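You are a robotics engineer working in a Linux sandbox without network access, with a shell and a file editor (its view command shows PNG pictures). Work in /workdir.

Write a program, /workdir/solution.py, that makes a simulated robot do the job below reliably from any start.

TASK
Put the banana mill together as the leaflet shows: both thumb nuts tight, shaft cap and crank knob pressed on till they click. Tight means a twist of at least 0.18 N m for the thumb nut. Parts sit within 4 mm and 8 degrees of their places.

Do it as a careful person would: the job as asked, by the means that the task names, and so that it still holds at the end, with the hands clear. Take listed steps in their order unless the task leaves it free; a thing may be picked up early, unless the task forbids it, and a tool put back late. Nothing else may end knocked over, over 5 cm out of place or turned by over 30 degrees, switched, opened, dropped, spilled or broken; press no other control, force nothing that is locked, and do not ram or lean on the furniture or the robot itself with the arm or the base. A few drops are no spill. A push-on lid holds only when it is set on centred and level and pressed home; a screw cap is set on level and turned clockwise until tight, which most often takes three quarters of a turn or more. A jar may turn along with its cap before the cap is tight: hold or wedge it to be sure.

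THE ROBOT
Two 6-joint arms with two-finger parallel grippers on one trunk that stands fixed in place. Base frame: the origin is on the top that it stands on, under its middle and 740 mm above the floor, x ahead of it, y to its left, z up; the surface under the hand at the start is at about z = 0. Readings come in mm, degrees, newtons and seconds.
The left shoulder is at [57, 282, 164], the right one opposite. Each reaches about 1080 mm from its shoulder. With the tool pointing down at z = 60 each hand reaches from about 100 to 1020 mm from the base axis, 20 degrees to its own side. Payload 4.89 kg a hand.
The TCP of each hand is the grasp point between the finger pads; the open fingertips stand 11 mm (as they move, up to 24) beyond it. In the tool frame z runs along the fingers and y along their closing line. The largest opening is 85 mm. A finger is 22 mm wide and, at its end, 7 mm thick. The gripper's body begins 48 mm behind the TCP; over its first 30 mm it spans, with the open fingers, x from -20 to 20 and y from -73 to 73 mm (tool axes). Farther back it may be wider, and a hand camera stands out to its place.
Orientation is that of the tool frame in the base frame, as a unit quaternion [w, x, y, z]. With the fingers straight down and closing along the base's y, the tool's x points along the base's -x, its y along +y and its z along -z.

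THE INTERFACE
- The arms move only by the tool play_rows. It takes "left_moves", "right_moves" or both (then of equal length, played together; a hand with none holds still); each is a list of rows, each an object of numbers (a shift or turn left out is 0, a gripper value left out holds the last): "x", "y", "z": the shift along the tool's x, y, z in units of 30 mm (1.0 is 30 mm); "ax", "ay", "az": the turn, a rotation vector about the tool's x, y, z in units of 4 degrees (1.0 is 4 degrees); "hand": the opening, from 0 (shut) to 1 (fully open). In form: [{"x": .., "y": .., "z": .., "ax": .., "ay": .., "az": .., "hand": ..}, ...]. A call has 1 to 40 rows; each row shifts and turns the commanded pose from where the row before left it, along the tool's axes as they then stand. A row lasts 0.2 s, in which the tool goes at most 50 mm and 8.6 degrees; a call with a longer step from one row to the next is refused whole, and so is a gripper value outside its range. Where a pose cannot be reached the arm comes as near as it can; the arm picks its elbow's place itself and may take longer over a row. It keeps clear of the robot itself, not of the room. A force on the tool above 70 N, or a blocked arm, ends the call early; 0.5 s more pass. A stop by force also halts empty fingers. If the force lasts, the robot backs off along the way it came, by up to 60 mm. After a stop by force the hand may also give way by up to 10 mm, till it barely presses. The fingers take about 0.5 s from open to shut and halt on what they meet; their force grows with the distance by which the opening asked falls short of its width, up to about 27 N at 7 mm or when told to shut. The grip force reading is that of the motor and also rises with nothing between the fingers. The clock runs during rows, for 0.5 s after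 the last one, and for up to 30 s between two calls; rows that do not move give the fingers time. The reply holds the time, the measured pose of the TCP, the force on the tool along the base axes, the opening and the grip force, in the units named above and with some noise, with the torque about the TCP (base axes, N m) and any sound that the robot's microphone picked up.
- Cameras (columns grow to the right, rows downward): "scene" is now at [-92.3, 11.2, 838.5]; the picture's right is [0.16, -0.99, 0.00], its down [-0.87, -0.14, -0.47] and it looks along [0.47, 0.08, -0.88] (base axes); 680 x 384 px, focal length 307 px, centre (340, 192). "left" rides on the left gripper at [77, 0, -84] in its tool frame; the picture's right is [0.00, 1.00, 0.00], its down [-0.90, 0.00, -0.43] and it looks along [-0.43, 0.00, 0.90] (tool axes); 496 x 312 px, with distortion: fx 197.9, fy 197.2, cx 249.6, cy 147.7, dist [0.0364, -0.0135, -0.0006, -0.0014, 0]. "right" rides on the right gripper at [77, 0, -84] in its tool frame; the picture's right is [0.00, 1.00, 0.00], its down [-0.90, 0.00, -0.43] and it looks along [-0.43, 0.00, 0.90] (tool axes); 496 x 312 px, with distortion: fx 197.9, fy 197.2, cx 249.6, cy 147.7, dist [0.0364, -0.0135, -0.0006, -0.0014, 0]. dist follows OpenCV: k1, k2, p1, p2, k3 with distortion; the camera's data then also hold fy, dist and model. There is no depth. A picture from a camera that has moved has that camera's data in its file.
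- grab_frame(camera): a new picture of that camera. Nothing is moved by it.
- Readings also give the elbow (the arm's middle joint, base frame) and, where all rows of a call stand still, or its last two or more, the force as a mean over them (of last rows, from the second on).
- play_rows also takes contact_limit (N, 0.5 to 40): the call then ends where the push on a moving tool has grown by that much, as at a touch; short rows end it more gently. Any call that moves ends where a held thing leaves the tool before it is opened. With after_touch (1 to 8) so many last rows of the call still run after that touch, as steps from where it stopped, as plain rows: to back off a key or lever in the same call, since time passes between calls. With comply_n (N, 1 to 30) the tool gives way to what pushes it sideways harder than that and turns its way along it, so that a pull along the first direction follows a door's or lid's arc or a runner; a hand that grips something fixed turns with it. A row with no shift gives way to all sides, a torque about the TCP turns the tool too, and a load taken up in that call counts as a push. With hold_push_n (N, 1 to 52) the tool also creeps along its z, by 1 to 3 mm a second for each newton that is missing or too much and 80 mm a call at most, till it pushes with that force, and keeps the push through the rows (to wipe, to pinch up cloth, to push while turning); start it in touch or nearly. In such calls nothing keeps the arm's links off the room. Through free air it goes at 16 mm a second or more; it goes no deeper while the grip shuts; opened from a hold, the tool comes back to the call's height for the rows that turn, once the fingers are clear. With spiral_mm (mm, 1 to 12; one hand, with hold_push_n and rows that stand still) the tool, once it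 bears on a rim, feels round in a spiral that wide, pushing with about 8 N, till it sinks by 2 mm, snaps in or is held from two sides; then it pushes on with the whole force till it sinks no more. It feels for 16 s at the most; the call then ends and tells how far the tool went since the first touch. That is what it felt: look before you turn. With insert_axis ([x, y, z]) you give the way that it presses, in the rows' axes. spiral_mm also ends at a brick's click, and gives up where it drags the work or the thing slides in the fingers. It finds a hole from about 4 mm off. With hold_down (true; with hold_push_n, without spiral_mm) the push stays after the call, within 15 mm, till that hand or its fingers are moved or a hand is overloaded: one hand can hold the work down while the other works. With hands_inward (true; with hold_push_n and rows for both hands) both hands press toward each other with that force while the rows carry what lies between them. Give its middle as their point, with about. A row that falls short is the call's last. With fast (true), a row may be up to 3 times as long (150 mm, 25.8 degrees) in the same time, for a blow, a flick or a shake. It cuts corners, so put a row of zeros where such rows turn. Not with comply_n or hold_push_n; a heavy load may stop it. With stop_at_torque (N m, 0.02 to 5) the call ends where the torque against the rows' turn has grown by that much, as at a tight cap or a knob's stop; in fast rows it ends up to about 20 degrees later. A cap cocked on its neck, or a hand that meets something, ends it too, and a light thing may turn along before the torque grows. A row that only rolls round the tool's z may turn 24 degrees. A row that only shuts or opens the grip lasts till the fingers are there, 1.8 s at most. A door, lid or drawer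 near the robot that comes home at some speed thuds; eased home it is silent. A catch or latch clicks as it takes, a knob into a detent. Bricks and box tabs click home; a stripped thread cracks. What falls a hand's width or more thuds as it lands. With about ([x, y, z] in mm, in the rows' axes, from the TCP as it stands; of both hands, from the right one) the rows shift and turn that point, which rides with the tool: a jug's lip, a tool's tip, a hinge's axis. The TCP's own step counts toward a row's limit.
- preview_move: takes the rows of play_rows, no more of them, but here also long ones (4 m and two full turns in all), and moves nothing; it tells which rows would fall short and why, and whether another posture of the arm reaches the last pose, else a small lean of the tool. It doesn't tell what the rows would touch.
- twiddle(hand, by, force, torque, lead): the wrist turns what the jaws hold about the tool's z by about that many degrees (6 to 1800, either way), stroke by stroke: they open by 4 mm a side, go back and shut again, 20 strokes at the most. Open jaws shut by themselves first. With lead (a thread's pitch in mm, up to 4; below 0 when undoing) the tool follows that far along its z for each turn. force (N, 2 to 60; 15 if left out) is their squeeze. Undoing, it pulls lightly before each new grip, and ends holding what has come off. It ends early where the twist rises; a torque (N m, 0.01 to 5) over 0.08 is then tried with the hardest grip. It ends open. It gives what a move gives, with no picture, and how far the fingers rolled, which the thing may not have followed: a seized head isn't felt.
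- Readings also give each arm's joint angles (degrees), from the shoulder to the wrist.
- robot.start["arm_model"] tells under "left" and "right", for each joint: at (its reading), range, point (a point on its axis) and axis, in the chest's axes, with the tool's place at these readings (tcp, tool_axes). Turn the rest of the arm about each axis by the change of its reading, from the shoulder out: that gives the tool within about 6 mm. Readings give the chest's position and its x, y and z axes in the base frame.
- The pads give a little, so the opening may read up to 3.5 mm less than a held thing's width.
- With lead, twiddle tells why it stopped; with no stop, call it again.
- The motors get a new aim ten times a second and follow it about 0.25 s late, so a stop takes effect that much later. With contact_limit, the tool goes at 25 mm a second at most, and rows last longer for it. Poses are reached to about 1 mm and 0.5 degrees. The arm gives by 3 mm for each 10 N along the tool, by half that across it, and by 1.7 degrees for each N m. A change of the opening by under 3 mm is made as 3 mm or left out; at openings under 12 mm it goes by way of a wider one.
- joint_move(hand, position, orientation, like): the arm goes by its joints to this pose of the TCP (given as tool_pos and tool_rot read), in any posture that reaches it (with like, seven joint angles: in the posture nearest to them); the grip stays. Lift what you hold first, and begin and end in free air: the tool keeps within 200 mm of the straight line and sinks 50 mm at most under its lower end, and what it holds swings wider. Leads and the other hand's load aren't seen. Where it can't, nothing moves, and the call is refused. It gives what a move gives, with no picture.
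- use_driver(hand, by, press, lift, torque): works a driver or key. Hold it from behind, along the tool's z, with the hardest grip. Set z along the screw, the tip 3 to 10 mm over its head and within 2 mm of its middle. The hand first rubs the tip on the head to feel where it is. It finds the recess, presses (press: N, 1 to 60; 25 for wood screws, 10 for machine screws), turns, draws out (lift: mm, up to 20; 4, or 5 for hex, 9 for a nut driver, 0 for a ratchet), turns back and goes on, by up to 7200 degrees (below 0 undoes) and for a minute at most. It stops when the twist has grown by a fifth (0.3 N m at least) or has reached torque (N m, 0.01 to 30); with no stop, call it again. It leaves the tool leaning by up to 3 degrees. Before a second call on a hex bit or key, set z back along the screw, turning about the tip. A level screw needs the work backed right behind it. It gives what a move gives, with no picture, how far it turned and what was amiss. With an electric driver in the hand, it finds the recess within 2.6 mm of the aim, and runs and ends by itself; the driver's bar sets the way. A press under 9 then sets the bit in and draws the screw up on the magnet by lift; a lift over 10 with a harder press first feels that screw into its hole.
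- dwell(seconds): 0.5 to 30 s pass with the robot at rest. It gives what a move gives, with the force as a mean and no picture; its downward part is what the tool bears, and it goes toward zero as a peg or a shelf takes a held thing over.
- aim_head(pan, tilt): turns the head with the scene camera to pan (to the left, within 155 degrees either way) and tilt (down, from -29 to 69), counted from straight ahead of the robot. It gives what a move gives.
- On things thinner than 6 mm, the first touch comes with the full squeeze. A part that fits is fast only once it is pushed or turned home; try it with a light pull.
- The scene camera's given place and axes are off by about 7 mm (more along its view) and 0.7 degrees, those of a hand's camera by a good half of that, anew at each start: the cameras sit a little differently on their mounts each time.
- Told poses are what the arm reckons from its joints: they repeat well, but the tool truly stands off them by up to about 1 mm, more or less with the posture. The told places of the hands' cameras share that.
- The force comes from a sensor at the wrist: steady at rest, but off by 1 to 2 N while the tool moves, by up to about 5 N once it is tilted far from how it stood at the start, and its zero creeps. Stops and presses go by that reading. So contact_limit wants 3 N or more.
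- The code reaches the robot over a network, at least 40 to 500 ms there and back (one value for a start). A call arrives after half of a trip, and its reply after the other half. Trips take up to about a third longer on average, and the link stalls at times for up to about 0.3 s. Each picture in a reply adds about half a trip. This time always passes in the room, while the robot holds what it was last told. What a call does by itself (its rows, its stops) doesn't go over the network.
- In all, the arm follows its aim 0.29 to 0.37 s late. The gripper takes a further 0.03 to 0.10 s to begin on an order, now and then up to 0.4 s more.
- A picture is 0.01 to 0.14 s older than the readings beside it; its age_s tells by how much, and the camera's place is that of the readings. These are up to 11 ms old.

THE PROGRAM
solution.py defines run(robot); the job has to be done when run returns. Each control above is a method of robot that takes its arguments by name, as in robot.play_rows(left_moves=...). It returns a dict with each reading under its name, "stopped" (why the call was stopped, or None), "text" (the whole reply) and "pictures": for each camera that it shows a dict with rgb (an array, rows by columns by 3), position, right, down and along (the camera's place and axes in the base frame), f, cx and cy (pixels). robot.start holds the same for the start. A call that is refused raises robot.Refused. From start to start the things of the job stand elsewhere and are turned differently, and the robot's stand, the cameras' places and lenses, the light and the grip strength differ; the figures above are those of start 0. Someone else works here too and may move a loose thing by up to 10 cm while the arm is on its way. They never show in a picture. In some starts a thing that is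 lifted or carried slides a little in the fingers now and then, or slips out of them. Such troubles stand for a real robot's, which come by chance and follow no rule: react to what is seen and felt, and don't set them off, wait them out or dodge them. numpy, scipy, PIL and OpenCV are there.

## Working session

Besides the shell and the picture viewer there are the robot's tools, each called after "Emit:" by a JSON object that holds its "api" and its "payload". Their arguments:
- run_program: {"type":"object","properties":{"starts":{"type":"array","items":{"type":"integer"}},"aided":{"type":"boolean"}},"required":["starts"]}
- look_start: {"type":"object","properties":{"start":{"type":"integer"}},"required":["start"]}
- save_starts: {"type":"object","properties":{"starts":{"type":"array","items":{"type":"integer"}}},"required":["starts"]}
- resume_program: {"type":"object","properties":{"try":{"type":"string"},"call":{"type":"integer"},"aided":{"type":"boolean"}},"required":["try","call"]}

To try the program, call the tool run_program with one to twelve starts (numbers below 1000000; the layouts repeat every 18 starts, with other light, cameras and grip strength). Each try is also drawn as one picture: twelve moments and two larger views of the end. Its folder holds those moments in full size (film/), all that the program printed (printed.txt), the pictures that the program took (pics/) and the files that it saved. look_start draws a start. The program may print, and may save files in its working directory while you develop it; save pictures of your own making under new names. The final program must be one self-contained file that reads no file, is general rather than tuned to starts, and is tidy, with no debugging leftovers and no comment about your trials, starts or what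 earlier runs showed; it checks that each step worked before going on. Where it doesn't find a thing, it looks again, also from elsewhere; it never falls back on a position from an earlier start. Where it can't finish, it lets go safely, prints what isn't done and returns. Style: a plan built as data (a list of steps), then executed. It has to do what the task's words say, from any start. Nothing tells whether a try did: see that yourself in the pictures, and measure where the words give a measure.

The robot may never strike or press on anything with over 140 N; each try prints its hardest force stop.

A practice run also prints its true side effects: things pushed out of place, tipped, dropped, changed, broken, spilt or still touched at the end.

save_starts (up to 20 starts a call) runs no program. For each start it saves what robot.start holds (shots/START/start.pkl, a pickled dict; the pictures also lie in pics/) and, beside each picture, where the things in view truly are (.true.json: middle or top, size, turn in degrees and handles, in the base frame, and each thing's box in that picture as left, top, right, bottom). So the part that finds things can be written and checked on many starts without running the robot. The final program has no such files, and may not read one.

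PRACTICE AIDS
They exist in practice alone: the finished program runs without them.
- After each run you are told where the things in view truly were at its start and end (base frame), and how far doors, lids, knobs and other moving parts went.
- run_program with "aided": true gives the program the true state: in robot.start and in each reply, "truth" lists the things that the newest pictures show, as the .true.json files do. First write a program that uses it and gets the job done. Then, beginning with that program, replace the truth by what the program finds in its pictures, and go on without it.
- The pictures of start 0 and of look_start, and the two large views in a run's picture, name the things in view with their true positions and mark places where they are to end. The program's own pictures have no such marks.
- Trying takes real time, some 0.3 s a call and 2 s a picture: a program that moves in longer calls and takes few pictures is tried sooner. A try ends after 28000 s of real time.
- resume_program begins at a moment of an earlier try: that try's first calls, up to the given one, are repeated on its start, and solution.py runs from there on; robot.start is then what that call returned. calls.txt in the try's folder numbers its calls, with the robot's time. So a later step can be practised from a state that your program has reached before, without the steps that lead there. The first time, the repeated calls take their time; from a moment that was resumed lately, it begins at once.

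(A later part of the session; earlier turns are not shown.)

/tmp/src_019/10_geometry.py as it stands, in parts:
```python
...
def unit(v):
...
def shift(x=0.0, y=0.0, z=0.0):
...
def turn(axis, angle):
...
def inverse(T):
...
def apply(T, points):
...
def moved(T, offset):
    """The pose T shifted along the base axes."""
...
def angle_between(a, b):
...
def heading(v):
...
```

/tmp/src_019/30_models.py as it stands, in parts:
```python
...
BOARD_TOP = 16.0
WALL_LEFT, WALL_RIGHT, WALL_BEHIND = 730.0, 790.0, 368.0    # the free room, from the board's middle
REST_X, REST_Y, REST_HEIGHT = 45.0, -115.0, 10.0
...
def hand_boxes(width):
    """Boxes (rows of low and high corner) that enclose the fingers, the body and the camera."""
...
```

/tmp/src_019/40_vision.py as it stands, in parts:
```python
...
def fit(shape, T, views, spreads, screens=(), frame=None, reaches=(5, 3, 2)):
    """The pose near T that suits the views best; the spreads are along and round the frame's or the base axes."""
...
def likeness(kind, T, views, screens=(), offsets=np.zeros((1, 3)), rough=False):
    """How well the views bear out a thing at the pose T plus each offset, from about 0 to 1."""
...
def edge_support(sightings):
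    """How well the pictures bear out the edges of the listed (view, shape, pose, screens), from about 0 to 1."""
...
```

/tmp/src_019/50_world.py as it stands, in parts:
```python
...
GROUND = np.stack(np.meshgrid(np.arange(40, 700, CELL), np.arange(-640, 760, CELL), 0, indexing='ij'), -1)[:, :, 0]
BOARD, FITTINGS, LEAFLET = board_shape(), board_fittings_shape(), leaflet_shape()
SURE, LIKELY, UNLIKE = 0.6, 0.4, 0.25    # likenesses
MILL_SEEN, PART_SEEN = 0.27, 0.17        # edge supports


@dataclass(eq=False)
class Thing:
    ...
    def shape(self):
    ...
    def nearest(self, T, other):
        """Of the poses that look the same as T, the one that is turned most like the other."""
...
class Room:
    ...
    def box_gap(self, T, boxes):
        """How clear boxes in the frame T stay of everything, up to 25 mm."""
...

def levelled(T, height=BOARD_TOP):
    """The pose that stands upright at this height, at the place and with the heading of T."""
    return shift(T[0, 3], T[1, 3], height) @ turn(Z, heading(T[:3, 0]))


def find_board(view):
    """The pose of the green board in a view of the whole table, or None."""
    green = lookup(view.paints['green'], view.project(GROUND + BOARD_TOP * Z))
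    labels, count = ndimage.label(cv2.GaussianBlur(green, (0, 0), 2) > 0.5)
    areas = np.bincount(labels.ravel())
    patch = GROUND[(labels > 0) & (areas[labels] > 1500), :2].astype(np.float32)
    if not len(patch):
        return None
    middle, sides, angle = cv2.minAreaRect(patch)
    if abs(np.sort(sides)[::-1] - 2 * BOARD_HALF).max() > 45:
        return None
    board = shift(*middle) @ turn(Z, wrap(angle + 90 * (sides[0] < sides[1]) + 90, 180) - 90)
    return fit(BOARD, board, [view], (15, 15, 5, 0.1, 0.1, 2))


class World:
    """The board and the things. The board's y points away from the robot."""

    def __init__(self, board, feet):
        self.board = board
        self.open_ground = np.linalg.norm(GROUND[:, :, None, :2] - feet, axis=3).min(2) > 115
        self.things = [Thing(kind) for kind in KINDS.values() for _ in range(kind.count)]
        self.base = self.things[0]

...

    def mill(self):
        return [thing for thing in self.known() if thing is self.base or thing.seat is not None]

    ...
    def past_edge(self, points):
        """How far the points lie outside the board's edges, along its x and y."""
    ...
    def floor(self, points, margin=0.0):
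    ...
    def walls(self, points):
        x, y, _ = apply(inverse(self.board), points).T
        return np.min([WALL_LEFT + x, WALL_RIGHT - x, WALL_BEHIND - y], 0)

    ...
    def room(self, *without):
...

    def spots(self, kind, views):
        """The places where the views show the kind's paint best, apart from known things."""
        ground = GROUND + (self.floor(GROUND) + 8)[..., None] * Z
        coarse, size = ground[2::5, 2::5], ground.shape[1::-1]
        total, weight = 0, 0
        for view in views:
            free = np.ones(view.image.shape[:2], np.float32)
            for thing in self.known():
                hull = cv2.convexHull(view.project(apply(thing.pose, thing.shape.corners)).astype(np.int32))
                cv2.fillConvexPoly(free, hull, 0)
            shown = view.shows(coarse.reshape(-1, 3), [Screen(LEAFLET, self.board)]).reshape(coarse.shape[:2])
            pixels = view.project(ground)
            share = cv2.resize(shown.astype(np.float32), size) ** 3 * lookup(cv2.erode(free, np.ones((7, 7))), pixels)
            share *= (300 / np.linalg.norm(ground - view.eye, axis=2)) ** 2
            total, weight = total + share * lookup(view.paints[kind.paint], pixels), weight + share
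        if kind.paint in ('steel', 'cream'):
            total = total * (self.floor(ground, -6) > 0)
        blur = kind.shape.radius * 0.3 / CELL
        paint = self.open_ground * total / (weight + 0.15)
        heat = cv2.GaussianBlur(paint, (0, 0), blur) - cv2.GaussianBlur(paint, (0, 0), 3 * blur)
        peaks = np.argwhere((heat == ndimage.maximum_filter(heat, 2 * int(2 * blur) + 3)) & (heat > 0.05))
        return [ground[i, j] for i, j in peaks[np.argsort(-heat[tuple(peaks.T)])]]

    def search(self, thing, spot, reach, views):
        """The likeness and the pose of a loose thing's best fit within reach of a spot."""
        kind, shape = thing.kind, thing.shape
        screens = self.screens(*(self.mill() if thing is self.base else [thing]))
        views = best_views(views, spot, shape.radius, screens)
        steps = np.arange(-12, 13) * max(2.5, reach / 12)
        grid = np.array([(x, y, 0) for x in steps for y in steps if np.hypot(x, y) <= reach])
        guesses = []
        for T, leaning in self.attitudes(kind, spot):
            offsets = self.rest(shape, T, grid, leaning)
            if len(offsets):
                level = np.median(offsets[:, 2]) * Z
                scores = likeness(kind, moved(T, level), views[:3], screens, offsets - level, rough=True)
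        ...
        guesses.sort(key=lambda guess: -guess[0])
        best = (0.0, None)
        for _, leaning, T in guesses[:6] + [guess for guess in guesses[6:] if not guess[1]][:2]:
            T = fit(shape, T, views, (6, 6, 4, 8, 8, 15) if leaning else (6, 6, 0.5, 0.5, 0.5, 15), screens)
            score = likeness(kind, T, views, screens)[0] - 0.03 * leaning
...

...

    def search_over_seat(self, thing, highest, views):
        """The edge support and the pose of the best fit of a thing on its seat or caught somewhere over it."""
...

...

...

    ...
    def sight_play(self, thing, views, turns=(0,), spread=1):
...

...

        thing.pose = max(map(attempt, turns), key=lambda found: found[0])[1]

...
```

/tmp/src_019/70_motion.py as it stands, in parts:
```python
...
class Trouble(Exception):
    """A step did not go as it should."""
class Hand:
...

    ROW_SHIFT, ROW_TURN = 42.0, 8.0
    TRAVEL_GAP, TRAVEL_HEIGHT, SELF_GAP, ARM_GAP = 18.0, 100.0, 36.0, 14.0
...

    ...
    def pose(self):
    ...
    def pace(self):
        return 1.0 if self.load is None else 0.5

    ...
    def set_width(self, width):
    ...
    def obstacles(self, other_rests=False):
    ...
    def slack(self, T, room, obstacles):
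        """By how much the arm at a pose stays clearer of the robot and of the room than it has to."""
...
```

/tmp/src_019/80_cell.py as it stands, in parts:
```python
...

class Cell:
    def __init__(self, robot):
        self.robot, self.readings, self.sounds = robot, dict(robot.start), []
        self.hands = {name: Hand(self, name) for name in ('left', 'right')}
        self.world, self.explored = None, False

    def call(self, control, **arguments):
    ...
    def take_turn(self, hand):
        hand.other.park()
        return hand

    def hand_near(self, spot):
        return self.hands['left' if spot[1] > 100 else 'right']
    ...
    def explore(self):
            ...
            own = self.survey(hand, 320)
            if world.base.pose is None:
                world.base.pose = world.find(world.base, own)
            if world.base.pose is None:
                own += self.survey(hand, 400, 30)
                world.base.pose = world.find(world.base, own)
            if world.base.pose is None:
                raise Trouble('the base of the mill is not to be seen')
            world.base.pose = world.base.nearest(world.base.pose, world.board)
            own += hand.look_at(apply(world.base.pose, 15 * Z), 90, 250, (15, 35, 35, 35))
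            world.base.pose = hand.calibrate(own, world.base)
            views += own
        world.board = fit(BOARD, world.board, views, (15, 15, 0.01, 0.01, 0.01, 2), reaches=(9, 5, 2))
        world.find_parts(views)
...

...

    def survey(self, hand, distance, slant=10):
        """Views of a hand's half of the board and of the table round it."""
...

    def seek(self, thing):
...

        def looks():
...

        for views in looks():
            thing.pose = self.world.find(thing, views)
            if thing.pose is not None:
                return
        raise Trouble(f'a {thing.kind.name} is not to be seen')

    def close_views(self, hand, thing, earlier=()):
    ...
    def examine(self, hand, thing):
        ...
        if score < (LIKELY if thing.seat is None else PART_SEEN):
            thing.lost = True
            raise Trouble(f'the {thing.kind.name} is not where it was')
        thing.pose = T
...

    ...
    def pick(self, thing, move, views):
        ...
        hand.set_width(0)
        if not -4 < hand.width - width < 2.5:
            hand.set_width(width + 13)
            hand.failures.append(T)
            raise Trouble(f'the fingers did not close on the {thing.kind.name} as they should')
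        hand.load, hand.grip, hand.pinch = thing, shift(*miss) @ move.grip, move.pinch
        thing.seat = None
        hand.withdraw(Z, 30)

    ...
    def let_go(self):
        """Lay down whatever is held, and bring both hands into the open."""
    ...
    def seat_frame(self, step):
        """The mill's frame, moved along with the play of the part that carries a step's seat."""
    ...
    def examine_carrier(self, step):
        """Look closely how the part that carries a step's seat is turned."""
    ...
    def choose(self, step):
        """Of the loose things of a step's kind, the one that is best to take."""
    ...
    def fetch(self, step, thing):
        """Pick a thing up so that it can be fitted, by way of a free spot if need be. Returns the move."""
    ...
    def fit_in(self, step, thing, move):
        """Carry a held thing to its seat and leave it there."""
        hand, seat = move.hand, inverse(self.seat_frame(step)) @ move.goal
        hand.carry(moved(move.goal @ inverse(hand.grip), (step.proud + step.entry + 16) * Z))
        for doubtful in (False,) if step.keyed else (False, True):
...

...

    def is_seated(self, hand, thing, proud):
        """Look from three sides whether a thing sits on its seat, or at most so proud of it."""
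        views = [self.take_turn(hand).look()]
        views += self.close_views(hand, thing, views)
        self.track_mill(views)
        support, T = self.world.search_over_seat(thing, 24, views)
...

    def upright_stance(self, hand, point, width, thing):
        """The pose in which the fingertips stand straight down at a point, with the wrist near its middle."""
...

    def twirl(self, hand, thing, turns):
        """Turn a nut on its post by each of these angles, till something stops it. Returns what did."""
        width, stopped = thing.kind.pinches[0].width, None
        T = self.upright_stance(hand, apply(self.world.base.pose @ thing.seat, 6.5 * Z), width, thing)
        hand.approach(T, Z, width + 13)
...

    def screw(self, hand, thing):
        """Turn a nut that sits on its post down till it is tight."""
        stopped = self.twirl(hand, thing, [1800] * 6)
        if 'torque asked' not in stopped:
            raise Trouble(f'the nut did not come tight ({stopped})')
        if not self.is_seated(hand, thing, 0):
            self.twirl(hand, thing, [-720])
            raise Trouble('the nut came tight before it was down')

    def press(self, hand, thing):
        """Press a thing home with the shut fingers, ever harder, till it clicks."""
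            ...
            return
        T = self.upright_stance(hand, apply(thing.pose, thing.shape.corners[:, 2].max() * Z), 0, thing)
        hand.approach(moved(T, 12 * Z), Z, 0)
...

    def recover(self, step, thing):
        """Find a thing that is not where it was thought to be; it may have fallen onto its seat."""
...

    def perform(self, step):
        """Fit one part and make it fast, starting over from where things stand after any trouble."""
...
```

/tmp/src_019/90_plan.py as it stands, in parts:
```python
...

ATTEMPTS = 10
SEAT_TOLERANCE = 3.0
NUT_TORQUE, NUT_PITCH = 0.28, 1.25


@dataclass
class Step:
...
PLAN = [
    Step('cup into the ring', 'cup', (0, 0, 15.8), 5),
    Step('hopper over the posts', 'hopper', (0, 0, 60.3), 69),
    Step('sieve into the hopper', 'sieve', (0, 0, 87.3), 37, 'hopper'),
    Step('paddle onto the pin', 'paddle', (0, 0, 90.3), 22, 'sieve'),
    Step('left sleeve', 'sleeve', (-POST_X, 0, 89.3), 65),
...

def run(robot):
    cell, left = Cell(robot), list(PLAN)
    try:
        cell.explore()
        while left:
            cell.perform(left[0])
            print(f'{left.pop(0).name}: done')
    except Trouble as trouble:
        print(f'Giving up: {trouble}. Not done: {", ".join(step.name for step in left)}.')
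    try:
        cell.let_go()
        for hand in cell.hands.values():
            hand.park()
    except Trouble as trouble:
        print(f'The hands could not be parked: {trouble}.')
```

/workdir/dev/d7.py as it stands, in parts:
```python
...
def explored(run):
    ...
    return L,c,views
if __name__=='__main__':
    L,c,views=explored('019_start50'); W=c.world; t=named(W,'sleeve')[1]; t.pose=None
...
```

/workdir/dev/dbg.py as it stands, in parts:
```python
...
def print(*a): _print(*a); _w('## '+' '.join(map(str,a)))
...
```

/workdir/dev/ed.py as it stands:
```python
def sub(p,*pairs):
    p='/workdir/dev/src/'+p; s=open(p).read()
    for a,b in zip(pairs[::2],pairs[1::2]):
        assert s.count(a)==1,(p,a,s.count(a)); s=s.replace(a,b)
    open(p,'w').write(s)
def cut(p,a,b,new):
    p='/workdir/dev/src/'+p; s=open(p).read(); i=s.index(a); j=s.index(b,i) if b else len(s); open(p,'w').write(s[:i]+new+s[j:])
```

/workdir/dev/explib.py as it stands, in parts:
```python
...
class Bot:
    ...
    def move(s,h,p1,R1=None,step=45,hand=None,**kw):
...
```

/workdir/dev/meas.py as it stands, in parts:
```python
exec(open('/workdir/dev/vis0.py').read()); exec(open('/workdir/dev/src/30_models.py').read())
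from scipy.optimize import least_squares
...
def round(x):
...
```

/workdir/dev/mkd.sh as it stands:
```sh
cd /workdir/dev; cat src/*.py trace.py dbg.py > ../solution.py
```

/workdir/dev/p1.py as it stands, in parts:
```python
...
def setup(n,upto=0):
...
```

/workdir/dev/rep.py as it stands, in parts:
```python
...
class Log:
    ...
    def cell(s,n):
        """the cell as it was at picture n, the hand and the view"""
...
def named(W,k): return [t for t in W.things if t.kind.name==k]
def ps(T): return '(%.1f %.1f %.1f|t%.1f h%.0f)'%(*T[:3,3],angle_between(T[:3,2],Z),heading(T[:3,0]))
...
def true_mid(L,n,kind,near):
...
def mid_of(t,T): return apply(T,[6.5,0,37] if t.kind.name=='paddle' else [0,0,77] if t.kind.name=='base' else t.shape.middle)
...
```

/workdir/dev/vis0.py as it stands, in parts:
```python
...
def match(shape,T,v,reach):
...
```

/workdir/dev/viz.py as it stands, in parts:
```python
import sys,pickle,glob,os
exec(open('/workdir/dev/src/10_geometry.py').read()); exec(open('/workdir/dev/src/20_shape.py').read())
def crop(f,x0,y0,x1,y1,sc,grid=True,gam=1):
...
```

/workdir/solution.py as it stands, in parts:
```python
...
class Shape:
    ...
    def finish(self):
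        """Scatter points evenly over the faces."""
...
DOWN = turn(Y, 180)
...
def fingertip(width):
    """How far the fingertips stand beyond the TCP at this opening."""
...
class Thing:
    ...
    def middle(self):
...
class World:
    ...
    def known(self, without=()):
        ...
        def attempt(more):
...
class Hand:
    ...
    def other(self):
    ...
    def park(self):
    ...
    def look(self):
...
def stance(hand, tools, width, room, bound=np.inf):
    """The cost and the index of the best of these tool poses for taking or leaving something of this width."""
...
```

```bash
cd /workdir/dev; export OMP_NUM_THREADS=1 OPENBLAS_NUM_THREADS=1; cat > d9.py <<'E'
exec(open('/workdir/dev/d7.py').read().split("if __name__")[0])
for run in sys.argv[1:]:
    L,c,views=explored(os.path.basename(run)); W=c.world; B0=L.snaps[min(L.snaps)]['board']
    tr=[x for x in L.start['truth'] if 'board' in x['name']][0]['centre']; tr=np.array(tr)*(1,1,0)
    sup=lambda T: edge_support((v,BOARD,T,()) for v in views)
    t0=time.time(); G=[fit(BOARD,B0@shift(x,y),views,(15,15,0.01,0.01,0.01,2),reaches=(9,5,2)) for x,y in ((0,0),(15,15),(15,-15),(-15,15),(-15,-15))]
    print(run[-7:],'first',(B0[:2,3]-tr[:2]).round(),'final',(W.board[:2,3]-tr[:2]).round(1),round(heading(W.board[:3,0])+90,1),round(sup(W.board),2),'true',round(sup(shift(*tr)@turn(Z,-90)),2),[(*(T[:2,3]-tr[:2]).round().astype(int).tolist(),float(round(sup(T),2))) for T in G],round(time.time()-t0))
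E
python d9.py ../runs/019_* ../runs/018_*
```

```text
start36 first [7. 3.] final [-0.8  0.3] -0.1 0.52 true 0.52 [(-1, 0, 0.52), (13, 1, 0.22), (-1, 0, 0.52), (19, 7, 0.04), (-1, 0, 0.52)] 0
start37 first [0. 6.] final [-0.2 -0.2] 0.0 0.6 true 0.61 [(0, 0, 0.6), (0, 0, 0.6), (0, 0, 0.6), (0, 0, 0.6), (0, 0, 0.6)] 0
start38 first [-1. 18.] final [-0.4  0.1] 0.1 0.54 true 0.56 [(0, 0, 0.54), (0, 0, 0.54), (0, 0, 0.54), (0, 29, 0.48), (0, 0, 0.54)] 0
start39 first [14.  1.] final [-0.4 -0.2] -0.0 0.52 true 0.53 [(0, 0, 0.52), (23, 0, 0.15), (0, 0, 0.52), (21, 0, 0.14), (0, 0, 0.52)] 0
start40 first [-1. -2.] final [0.3 0.4] -0.0 0.54 true 0.53 [(0, 0, 0.54), (0, 0, 0.54), (0, 0, 0.54), (0, 0, 0.54), (0, 0, 0.54)] 0
start41 first [-7. 13.] final [-0.2  1.1] 0.0 0.6 true 0.59 [(0, 1, 0.6), (0, 1, 0.6), (0, 1, 0.6), (0, 1, 0.59), (0, 4, 0.55)] 0
start44 first [20.  3.] final [15.1 -0.1] 0.6 0.17 true 0.57 [(15, 0, 0.17), (23, 0, 0.18), (0, 0, 0.56), (22, 0, 0.15), (0, 0, 0.56)] 0
start45 first [3. 4.] final [-0.   0.6] 0.1 0.56 true 0.55 [(0, 1, 0.56), (0, 1, 0.58), (0, 1, 0.56), (0, 1, 0.58), (0, 1, 0.56)] 0
start48 first [-11.  21.] final [0.1 0.3] 0.1 0.6 true 0.58 [(0, 0, 0.6), (0, 0, 0.6), (0, 0, 0.59), (0, 22, 0.48), (0, 22, 0.47)] 0
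start49 first [ 3. -3.] final [-0.1  0.6] 0.0 0.5 true 0.5 [(0, 1, 0.5), (6, 0, 0.24), (0, 1, 0.5), (3, 1, 0.36), (0, 1, 0.5)] 0
start50 first [14. -1.] final [-0.3 -0.4] -0.0 0.6 true 0.62 [(0, 0, 0.6), (19, 0, 0.1), (0, 0, 0.6), (24, 2, 0.13), (0, 0, 0.6)] 0
start53 first [-2.  3.] final [ 0.3 -0.3] 0.0 0.55 true 0.54 [(0, 0, 0.55), (0, 0, 0.55), (0, 0, 0.55), (0, 0, 0.55), (0, 0, 0.55)] 0
start19 first [ 1. 10.] final [-0.3 -0.2] 0.0 0.56 true 0.57 [(0, 0, 0.56), (0, 0, 0.57), (0, 0, 0.56), (18, 23, 0.03), (0, 0, 0.56)] 0
start20 first [ 5. -5.] final [-0.   0.8] 0.1 0.46 true 0.45 [(0, 1, 0.46), (11, 1, 0.18), (0, 1, 0.46), (2, 1, 0.45), (0, 1, 0.46)] 0
start21 first [ 6. -4.] final [-0.2  0.5] -0.0 0.49 true 0.5 [(0, 0, 0.49), (18, -17, 0.07), (0, -7, 0.4), (3, 1, 0.37), (0, 0, 0.49)] 0Traceback (most recent call last):
  File "/workdir/dev/d9.py", line 4, in <module>
    tr=[x for x in L.start['truth'] if 'board' in x['name']][0]['centre']; tr=np.array(tr)*(1,1,0)
       ~~~~~~~~~~~~~~~~~~~~~~~~~~~~~~~~~~~~~~~~~~~~~~~~~~~~~^^^
IndexError: list index out of range
```

```bash
cd /workdir/dev; export OMP_NUM_THREADS=1 OPENBLAS_NUM_THREADS=1; cat > d6.py <<'E'
exec(open('/workdir/dev/rep.py').read())
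L=Log('019_start50'); B=L.snaps[189]['board']
def ray(n,px):
    c,H,v=L.cell(n); q=cv2.undistortPoints(np.array([[px]],float),np.array([[v.focal[0],0,v.centre[0]],[0,v.focal[1],v.centre[1]],[0,0,1]]),v.distortion)[0,0]
    T=inverse(B)@v.camera; return T[:3,3],T[:3,:3]@np.array([*q,1])
def leg(obs):
    A=[];b=[]
    for n,px in obs:
        e,d=ray(n,px); nrm=unit((-d[1],d[0])); A.append(nrm); b.append(nrm@e[:2]); print(n,e.round(),unit(d))
    p=np.linalg.lstsq(np.array(A),np.array(b),rcond=None)[0]; print('leg at',p,np.array(A)@p-b); return p
p=leg([(189,(470,205)),(189,(400,140)),(203,(30,22)),(203,(130,85)),(207,(385,205)),(207,(355,140))])
e,d=ray(207,(395,237)); print('top',e+d*np.linalg.norm(p-e[:2])/np.linalg.norm(d[:2]))
E
python d6.py
```

```text
189 [-542.  261.  149.] [-0.56 -0.72 -0.41]
189 [-542.  261.  149.] [-0.47 -0.6  -0.65]
203 [-558.  263.  268.] [-0.44 -0.68 -0.59]
203 [-558.  263.  268.] [-0.33 -0.5  -0.8 ]
207 [-435.  264.  199.] [-0.79 -0.54 -0.27]
207 [-435.  264.  199.] [-0.7  -0.47 -0.53]
leg at [-655.91  114.8 ] [-0.65  0.15 -0.11  0.56 -1.46  1.51]
top [-656.74  116.03  157.47]
```

```bash
cd /workdir/dev; export OMP_NUM_THREADS=1 OPENBLAS_NUM_THREADS=1; python - <<'E'
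from ed import *
sub('30_models.py',"WALL_LEFT, WALL_RIGHT, WALL_BEHIND = 730.0, 790.0, 368.0    # the free room, from the board's middle",
"WALL_X, WALL_Y = 790.0, 368.0    # from the board's middle: the walls to its right and behind it\nRACK_X, RACK_Y = -630.0, 90.0    # and the near corner of the rack to its left")
sub('50_world.py',"return np.min([WALL_LEFT + x, WALL_RIGHT - x, WALL_BEHIND - y], 0)",
"return np.min([WALL_X - x, WALL_Y - y, np.maximum(x - RACK_X, RACK_Y - y)], 0)",
"""        self.open_ground = np.linalg.norm(GROUND[:, :, None, :2] - feet, axis=3).min(2) > 115
""","""        self.open_ground = ((np.linalg.norm(GROUND[:, :, None, :2] - feet, axis=3).min(2) > 115)
                            & (self.past_edge(GROUND)[..., 0] < 170) & (self.walls(GROUND) > 60))
        self.blanks = []    # (kind, place) where a closer look did not bear a thing out
""",
"""        x, y, _ = apply(inverse(self.board), points).T
""","""        x, y, _ = np.moveaxis(apply(inverse(self.board), points), -1, 0)
""",
"""    def mill(self):
""","""    def miss(self, thing):
        \"\"\"Note that a thing is not where it was thought to be.\"\"\"
        thing.lost = True
        self.blanks.append((thing.kind, thing.middle))

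    def mill(self):
""",
"""    return fit(BOARD, board, [view], (15, 15, 5, 0.1, 0.1, 2))
""","""    return fit(BOARD, board, [view], (15, 15, 5, 0.1, 0.1, 2))


def refine_board(board, views):
    \"\"\"The pose near the given one at which the board suits the views best.\"\"\"
    fits = [fit(BOARD, board @ shift(x, y), views, (15, 15, 0.01, 0.01, 0.01, 2), reaches=(9, 5, 2))
            for x, y in itertools.product(range(-30, 31, 15), repeat=2)]
    return max(fits, key=lambda T: edge_support((view, BOARD, T, ()) for view in views))
""")
cut('50_world.py',"        best = (0.0, None)\n        for _, leaning, T in guesses[:6]","    def search_over_seat",'''        fits = [(0.0, None)]
        for _, leaning, T in guesses[:6] + [guess for guess in guesses[6:] if not guess[1]][:2]:
            T = fit(shape, T, views, ANY_LEAN if leaning else NO_LEAN, screens)
            fits.append((likeness(kind, T, views, screens)[0] - 0.03 * leaning, T))
        for score, T in sorted(fits, key=lambda found: -found[0])[:3]:
            if score > LIKELY:
                T = fit(shape, fit(shape, T, views, ANY_LEAN, screens), views, ANY_LEAN, screens)
                fits.append((likeness(kind, T, views, screens)[0] - 0.1, T))
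        return likeliest(fits)

    def find(self, thing, views):
        """The likeness and the pose of a loose thing's best fit anywhere in the views."""
        best = (0.0, None)
        for spot in self.spots(thing.kind, views)[:12]:
            score, T = self.search(thing, spot, 8 + 0.45 * thing.shape.radius, views)
            doubts = sum(kind is thing.kind and np.linalg.norm(place - spot) < 30 for kind, place in self.blanks)
            best = likeliest([best, (score - 0.12 * doubts, T)])
            if best[0] > SURE:
                break
        return best

    def find_parts(self, views):
        """Look for all parts; the sure matches come first, so that no doubtful one takes their place."""
        for least, things in ((SURE, self.things), (LIKELY, self.things[::-1])):
            for thing in things:
                if thing.pose is None:
                    score, T = self.find(thing, views)
                    thing.pose = T if score > least else None

''')
sub('50_world.py',"""MILL_SEEN, PART_SEEN = 0.27, 0.17        # edge supports
""","""MILL_SEEN, PART_SEEN = 0.27, 0.17        # edge supports
NO_LEAN, ANY_LEAN = (6, 6, 0.5, 0.5, 0.5, 15), (6, 6, 4, 8, 8, 15)    # spreads for fitting a loose thing
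""","""def levelled(T""","""def likeliest(fits):
    \"\"\"The best of some (score, pose) pairs.\"\"\"
    return max(fits, key=lambda found: found[0])


def levelled(T""","thing.pose = max(map(attempt, turns), key=lambda found: found[0])[1]","thing.pose = likeliest(map(attempt, turns))[1]")
sub('80_cell.py',"""            if world.base.pose is None:
                world.base.pose = world.find(world.base, own)
            if world.base.pose is None:
                own += self.survey(hand, 400, 30)
                world.base.pose = world.find(world.base, own)
            if world.base.pose is None:
                raise Trouble('the base of the mill is not to be seen')
            world.base.pose = world.base.nearest(world.base.pose, world.board)
""","""            if world.base.pose is None:
                world.base.pose = self.find_base(hand, own)
""",
"world.board = fit(BOARD, world.board, views, (15, 15, 0.01, 0.01, 0.01, 2), reaches=(9, 5, 2))","world.board = refine_board(world.board, views)",
"""    def survey(self, hand""","""    def find_base(self, hand, views):
        world = self.world
        score, T = world.find(world.base, views)
        if score < LIKELY:
            score, T = world.find(world.base, views + self.survey(hand, 400, 30))
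        if score < LIKELY:
            raise Trouble('the base of the mill is not to be seen')
        return world.base.nearest(T, world.board)

    def survey(self, hand""",
"""        for views in looks():
            thing.pose = self.world.find(thing, views)
            if thing.pose is not None:
                return
        raise Trouble(f'a {thing.kind.name} is not to be seen')
""","""        best = (LIKELY, None)
        for views in looks():
            best = likeliest([best, self.world.find(thing, views)])
            if best[0] > SURE:
                break
        thing.pose = best[1]
        if thing.pose is None:
            raise Trouble(f'a {thing.kind.name} is not to be seen')
""",
"""            thing.lost = True
            raise Trouble(f'the {thing.kind.name} is not where it was')""","""            self.world.miss(thing)
            raise Trouble(f'the {thing.kind.name} is not where it was')""",
"""        if not -4 < hand.width - width < 2.5:
            hand.set_width(width + 13)
            hand.failures.append(T)
""","""        if not -4 < hand.width - width < 2.5:
            if hand.width < 1.5:
                world.miss(thing)
            else:
                hand.failures.append(T)
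            hand.set_width(max(width, hand.width) + 13)
""")
sub('70_motion.py',"ROW_SHIFT, ROW_TURN = 42.0, 8.0","ROW_SHIFT, ROW_TURN = 30.0, 7.0","return 1.0 if self.load is None else 0.5","return 1.0 if self.load is None else 0.65")
E
cat > d10.py <<'E'
exec(open('/workdir/dev/p1.py').read().split("if __name__=='__main__':\n    F,c")[0])
for n in (0,1,3,7,14):
    F,c,W=setup(n); print(n,[(round(H.slack(H.rest,W.room(),H.obstacles(True))),round(W.room().box_gap(H.rest,hand_boxes(85)))) for H in c.hands.values()])
E
python d10.py
cat > ev.py <<'E'
exec(open('/workdir/dev/rep.py').read())
# replay every examine of a loose thing and compare with the truth
for run in sys.argv[1:]:
    run=os.path.basename(run); L=Log(run); pics=[]; out=[]
    tr=[x for e in L.calls if isinstance(e[2],dict) for x in e[2].get('truth') or [] if 'board' in x['name']][0]['centre']
    for l in open(f'/workdir/runs/{run}/trace.txt'):
        m=re.search(r'@(\d+) pic',l)
        if m: pics.append(int(m.group(1)))
        m=re.match(r'examine\(\w+ (\w+)\) -> #2',l)
        if m:
            c,H,v=L.cell(pics[-1]); W=c.world; W.board=shift(*tr[:2])@turn(Z,-90); vs=[L.cell(pics[-2])[2],v]
            t=min([t for t in named(W,m.group(1)) if t.pose is not None],key=lambda t:np.linalg.norm(np.cross(t.middle-v.eye,H.pose[:3,:3]@H.SIGHT)))
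            if t.seat is not None: continue
            sc,T=W.search(t,t.middle,10,vs); x=true_mid(L,pics[-1],t.kind.name,t.middle)
            if x is None: continue
            tilt=angle_between(T[:3,2],Z); e=np.linalg.norm(mid_of(t,T)-x['centre']); dt=min(abs(tilt-x['tilt']),abs(180-tilt-x['tilt']))
            if e>2.5 or dt>4 or sc<0.55: out.append(f"{t.kind.name}@{pics[-1]} sc{sc:.2f} e{e:.1f} t{tilt:.0f}/{x['tilt']}")
    print(run,' | '.join(out),flush=True)
E
(python ev.py ../runs/019_start{36,37,38,39,40,41} > /tmp/e1.txt 2>&1 &); python ev.py ../runs/019_start{44,45,48,49,50,53}; sleep 10; cat /tmp/e1.txt
```

```text
0 [(64, 25), (70, 25)]
1 [(64, 25), (70, 25)]
3 [(64, 25), (49, 25)]
7 [(64, 25), (70, 25)]
14 [(64, 25), (70, 25)]
019_start44 paddle@174 sc0.79 e10.3 t0/0
019_start45 bridge@203 sc0.73 e1.1 t8/0
019_start48 paddle@124 sc0.79 e11.5 t0/0
019_start49 paddle@115 sc0.77 e10.9 t0/0
019_start50 paddle@137 sc0.81 e10.7 t0/0
019_start53 paddle@134 sc0.62 e10.5 t0/0 | sleeve@161 sc0.55 e1.0 t0/0
019_start36 paddle@125 sc0.73 e11.2 t0/0
019_start37 sieve@99 sc0.42 e52.0 t0/0 | paddle@143 sc0.74 e10.5 t0/0 | crank@327 sc0.49 e2.2 t0/0
019_start38 
019_start39 bridge@225 sc0.68 e0.8 t8/0
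019_start40 paddle@130 sc0.75 e11.2 t0/0 | sleeve@179 sc0.54 e0.6 t0/0 | bridge@206 sc0.92 e1.4 t8/0
```

```bash
cd /workdir/dev; export OMP_NUM_THREADS=1 OPENBLAS_NUM_THREADS=1; python - <<'E'
from ed import *
sub('50_world.py',"""            if score > LIKELY:
                T = fit(shape, fit(""","""            if score > LIKELY and kind.paint != 'steel':
                T = fit(shape, fit(""","screens)[0] - 0.1, T))","screens)[0] - 0.15, T))")
E
sed -i "s/if e>2.5 or dt>4/if e>2.5+9.5*(t.kind.name=='paddle') or dt>4/" ev.py
(python ev.py ../runs/018_* > /tmp/e1.txt 2>&1 &); python ev.py ../runs/019_*; sleep 20; cat /tmp/e1.txt
cat > d8.py <<'E'
exec(open('/workdir/dev/rep.py').read())
L=Log('019_start44')
for good in (0,1):
  for a,b,n in ((40,42,44),(52,54,56)):
    c,H,v=L.cell(n); W=c.world; t=named(W,'cup')[0]; views=[L.cell(a)[2],L.cell(b)[2]]
    if good: W.board=shift(375,20)@turn(Z,-90)
    s,T=W.search(t,t.middle,10,views); print(good,round(s,2),ps(T))
E
python d8.py
```

```text
019_start36 
019_start37 sieve@99 sc0.42 e52.0 t0/0 | crank@327 sc0.49 e2.2 t0/0
019_start38 
019_start39 
019_start40 sleeve@179 sc0.54 e0.6 t0/0
019_start41 
019_start44 
019_start45 
019_start48 
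019_start49 
019_start50 
019_start53 sleeve@161 sc0.55 e1.0 t0/0
018_start19 
018_start20 crank@349 sc0.54 e1.3 t90/90 | crank@365 sc0.47 e1.5 t90/90 | crank@413 sc0.49 e0.8 t90/90
018_start21 crank@303 sc0.51 e1.2 t22/22 | knob@446 sc0.56 e7.2 t87/145 | knob@486 sc0.66 e1.5 t73/77
018_start24 
018_start25 
018_start26 
018_start27 knob@416 sc0.55 e0.5 t61/61
018_start29 
018_start31 sleeve@144 sc0.47 e5.9 t5/0
018_start32 
018_start33 
018_start34 
0 0.6 (184.5 59.2 28.4|t90.3 h89)
0 0.76 (190.9 36.5 9.9|t20.5 h-9)
1 0.93 (191.9 36.2 9.4|t21.2 h7)
1 0.86 (190.9 36.5 9.9|t20.5 h-16)
```

```bash
cd /workdir/dev; export OMP_NUM_THREADS=1 OPENBLAS_NUM_THREADS=1; python - <<'E'
from ed import *
cut('80_cell.py',"    def perform(self, step):",None,'''    def attempt(self, step, thing):
        """Fit one part and make it fast, beginning from wherever it now is."""
        self.let_go()
        if thing not in self.world.known():
            self.recover(step, thing)
        if thing.seat is None or not self.is_seated(thing, step.proud):
            if step.keyed:
                self.examine_carrier(step)
            self.fit_in(step, thing, self.fetch(step, thing))
            if not self.is_seated(thing, step.proud):
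                raise Trouble(f'the {step.kind} does not sit on its seat')
        if step.finish is not None:
            step.finish(self, thing)

    def perform(self, step):
        thing, self.sounds = self.choose(step), []
        persist(step.name, lambda: self.attempt(step, thing), STEP_ATTEMPTS)

    def stand_back(self):
        self.let_go()
        for hand in self.hands.values():
            hand.park()
''')
sub('80_cell.py',"""        self.world, self.explored = None, False
""","""        self.active = self.hands['left']    # the hand whose turn it is; the other one is parked
        self.world, self.explored = None, False
""","""        hand.other.park()
        return hand
""","""        hand.other.park()
        self.active = hand
        return hand
""","""        hand, seat = move.hand, inverse(self.seat_frame(step)) @ move.goal
""","""        hand, seat, self.sounds = move.hand, inverse(self.seat_frame(step)) @ move.goal, []
""","""    def is_seated(self, hand, thing, proud):""","""    def is_seated(self, thing, proud=0.0):""",
"""        views = [self.take_turn(hand).look()]
        views += self.close_views(hand, thing, views)
""","""        views = [self.active.look()]
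        views += self.close_views(self.active, thing, views)
""",
"""    def twirl(self, hand, thing, turns):""","""    def twirl(self, thing, turns):""",
"""        width, stopped = thing.kind.pinches[0].width, None
        T = self.upright_stance(hand, apply(""","""        width, stopped = thing.kind.pinches[0].width, None
        hand, T = self.upright_stance(apply(""",
"def screw(self, hand, thing):","def screw(self, thing):","self.twirl(hand, thing, [1800] * 6)","self.twirl(thing, [1800] * 6)",
"""        if not self.is_seated(hand, thing, 0):
            self.twirl(hand, thing, [-720])""","""        if not self.is_seated(thing):
            self.twirl(thing, [-720])""",
"def press(self, hand, thing):","def press(self, thing):",
"        T = self.upright_stance(hand, apply(thing.pose,","        hand, T = self.upright_stance(apply(thing.pose,",
"if not self.is_seated(hand, thing, 0):","if not self.is_seated(thing):")
cut('80_cell.py',"    def upright_stance(","    def twirl(",'''    def upright_stance(self, point, width, thing):
        """A hand and its pose with the fingertips straight down at a point, and the wrist near its middle."""
        tools = [shift(*point) @ turn(Z, yaw) @ DOWN @ shift(z=-fingertip(width)) for yaw in range(0, 360, 15)]
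        for hand in (self.active, self.active.other):
            i = stance(hand, tools, width, self.world.room(thing))[1]
            if i is not None:
                return self.take_turn(hand), tools[i]
        raise Trouble(f'neither hand can get at the {thing.kind.name}')

''')
sub('80_cell.py',"""class Cell:
""",'''STEP_ATTEMPTS = 10
SEAT_TOLERANCE = 3.0
NUT_TORQUE, NUT_PITCH = 0.28, 1.25


def persist(name, action, attempts=3):
    """Carry out an action, starting over from where things stand after any trouble."""
    for _ in range(attempts):
        try:
            return action()
        except Trouble as trouble:
            print(f'{name}: {trouble}')
    raise Trouble(f'{name} failed {attempts} times')


class Cell:
    """The robot, its two hands and what it knows of the table."""

''')
sub('90_plan.py',"""ATTEMPTS = 10
SEAT_TOLERANCE = 3.0
NUT_TORQUE, NUT_PITCH = 0.28, 1.25


""","")
cut('90_plan.py',"def run(robot):",None,'''def run(robot):
    cell, to_do = Cell(robot), list(PLAN)
    try:
        persist('looking round', cell.explore)
        while to_do:
            cell.perform(to_do[0])
            print(f'{to_do.pop(0).name}: done')
    except Trouble as trouble:
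        print(f'Giving up: {trouble}. Not done: {", ".join(step.name for step in to_do)}.')
    try:
        persist('standing back', cell.stand_back)
    except Trouble:
        print('The hands could not be parked.')
''')
E
bash mk.sh; python -m pyflakes ../solution.py 2>&1 | head; awk 'length>120{print FILENAME": "FNR}' ../solution.py; grep -n -B4 -A3 "^# ----" ../solution.py | grep -c . ; head -c 600 ../solution.py; grep -n "def press" -A22 src/80_cell.py
(TRACE=0 timeout 560 python fake.py 8 > /tmp/f3.txt 2>&1 &) ; TRACE=0 timeout 560 python fake.py 14 > /tmp/f14.txt 2>&1; sleep 5; cat /tmp/f3.txt /tmp/f14.txt
```

```text
python3.13: No module named pyflakes
121
import copy
import functools
import itertools
from dataclasses import dataclass

import cv2
import numpy as np
from scipy import ndimage
from scipy.spatial import cKDTree
from scipy.spatial.transform import Rotation

# ---------------------------------------------------------------------------
# Geometry. Lengths are in mm, angles in degrees, poses are 4 x 4 matrices.
# ---------------------------------------------------------------------------

X, Y, Z = np.eye(3)


def unit(v):
    v = np.asarray(v, float)
    return v / np.maximum(np.linalg.norm(v, axis=-1, keepdims=True), 1e-12)


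def pose416:    def press(self, thing):
417-        """Press a thing home with the shut fingers, ever harder, till it clicks."""
418-        if self.clicked():
419-            return
420-        hand, T = self.upright_stance(apply(thing.pose, thing.shape.corners[:, 2].max() * Z), 0, thing)
421-        hand.approach(moved(T, 12 * Z), Z, 0)
422-        hand.settle(hand.aim)
423-        if hand.feel_toward(moved(T, -6 * Z), 4, 2):
424-            for force in (10, 18, 26, 34, 42, 50):
425-                if not self.clicked():
426-                    hand.push_down(force)
427-        hand.withdraw(Z, 70)
428-        hand.set_width(FULL_WIDTH)
429-        if not self.clicked():
430-            raise Trouble(f'the {thing.kind.name} did not click')
431-        if not self.is_seated(thing):
432-            raise Trouble(f'the {thing.kind.name} is not down on its seat')
433-
434-    def recover(self, step, thing):
435-        """Find a thing that is not where it was thought to be; it may have fallen onto its seat."""
436-        if thing.pose is not None and thing.seat is None:
437-            seat = min(self.seats(step), key=lambda T: gap(T, thing.pose)[1])
438-            if np.linalg.norm((seat - thing.pose)[:2, 3]) < 15:
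=== start 8
cup into the ring: done
hopper over the posts: done
sieve into the hopper: done
paddle onto the pin: done
left sleeve: done
right sleeve: done
bridge over the posts: the bridge does not sit on its seat
bridge over the posts: done
left thumb nut: done
right thumb nut: done
crank onto the shaft: done
shaft cap: done
crank knob: done
sim 1065 cpu 261 pics 126
=== start 14
cup into the ring: done
hopper over the posts: done
sieve into the hopper: done
paddle onto the pin: done
left sleeve: done
right sleeve: there is no way to take hold of the sleeve
right sleeve: there is no way to take hold of the sleeve
right sleeve: there is no way to take hold of the sleeve
right sleeve: there is no way to take hold of the sleeve
right sleeve: there is no way to take hold of the sleeve
right sleeve: there is no way to take hold of the sleeve
right sleeve: there is no way to take hold of the sleeve
right sleeve: there is no way to take hold of the sleeve
right sleeve: there is no way to take hold of the sleeve
right sleeve: there is no way to take hold of the sleeve
Giving up: right sleeve failed 10 times. Not done: right sleeve, bridge over the posts, left thumb nut, right thumb nut, crank onto the shaft, shaft cap, crank knob.
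sim 477 cpu 310 pics 72
```

```bash
cd /workdir/dev; export OMP_NUM_THREADS=1 OPENBLAS_NUM_THREADS=1; python - <<'E'
from ed import *
sub('80_cell.py',"""            raise Trouble(f'the {thing.kind.name} is not where it was')
        thing.pose = T
""","""            raise Trouble(f'the {thing.kind.name} is not where it was')
        thing.pose = self.world.unsunk(thing.shape, T)
""")
sub('50_world.py',"""    def spots(self, kind, views):""",'''    def unsunk(self, shape, T):
        """The pose T, raised if it reaches below the surface that it lies on."""
        corners = apply(T, shape.corners)
        return moved(T, max(0, self.floor(corners).min() - corners[:, 2].min()) * Z)

    def spots(self, kind, views):''')
sub('10_geometry.py',"import copy\n",'''"""Puts the banana mill together in the order of its leaflet.

The parts are found by fitting models of them to the pictures of the hand cameras. Each one is then examined from
close by, picked up with a hold that also suits its seat, aimed by sight, lowered by feel and checked. The list of
steps, PLAN, stands at the end of this file.
"""

import copy
''')
E
(TRACE=1 timeout 560 python fake.py 8 > /tmp/f3.txt 2>&1 &) ; TRACE=0 timeout 560 python fake.py 14 > /tmp/f14.txt 2>&1; sleep 5; grep -B12 "bridge over" /tmp/f3.txt; cat /tmp/f14.txt
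```

```text
is_seated(sleeve 0.00) -> True 1.3s
right sleeve: done
plan(bridge #2 True) -> left/w26/c7.3/tilt2>0 0.8s
examine(left bridge) -> #2 1.4s
plan(bridge #2 True #1) -> left/w26/c9.5/tilt0>0 0.6s
pick(bridge left/w26/c9.5/tilt0>0 #2) -> None 0.7s
 sight_mill(#1) -> [0.81 (-0.1 0.9 -0.8|t0 h-0)] 0.1s
take_aim(left bridge (0.0 0.0 132.0|t0 h180) False) -> (375.0 20.0 170.8|t180 h90) 0.3s
lower(left bridge (375.0 20.0 170.8|t180 h90)) -> -0.62 0.1s
 sight_mill(#3) -> [0.71 (0.2 -0.1 -1.1|t0 h0)] 0.3s
 search_over_seat(bridge 24 #3) -> [0.58 (375.6 20.2 151.2|t0 h90)] 0.3s
is_seated(bridge 0.00) -> False 1.4s
bridge over the posts: the bridge does not sit on its seat
 sight_mill(#3) -> [0.67 (-0.2 0.0 0.7|t0 h-0)] 0.3s
 search_over_seat(bridge 24 #3) -> [0.53 (375.8 19.9 150.4|t1 h90)] 0.3s
is_seated(bridge 0.00) -> True 1.4s
bridge over the posts: done
=== start 14
cup into the ring: done
hopper over the posts: done
sieve into the hopper: done
paddle onto the pin: done
left sleeve: done
right sleeve: done
bridge over the posts: done
left thumb nut: done
right thumb nut: done
crank onto the shaft: done
shaft cap: done
crank knob: done
sim 1043 cpu 170 pics 120
```

```bash
cd /workdir/dev; bash mkd.sh; rm -rf /tmp/src_020; cp -r src /tmp/src_020; python -c "import ast;ast.parse(open('/workdir/solution.py').read())"
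```

```text
(no output)
```

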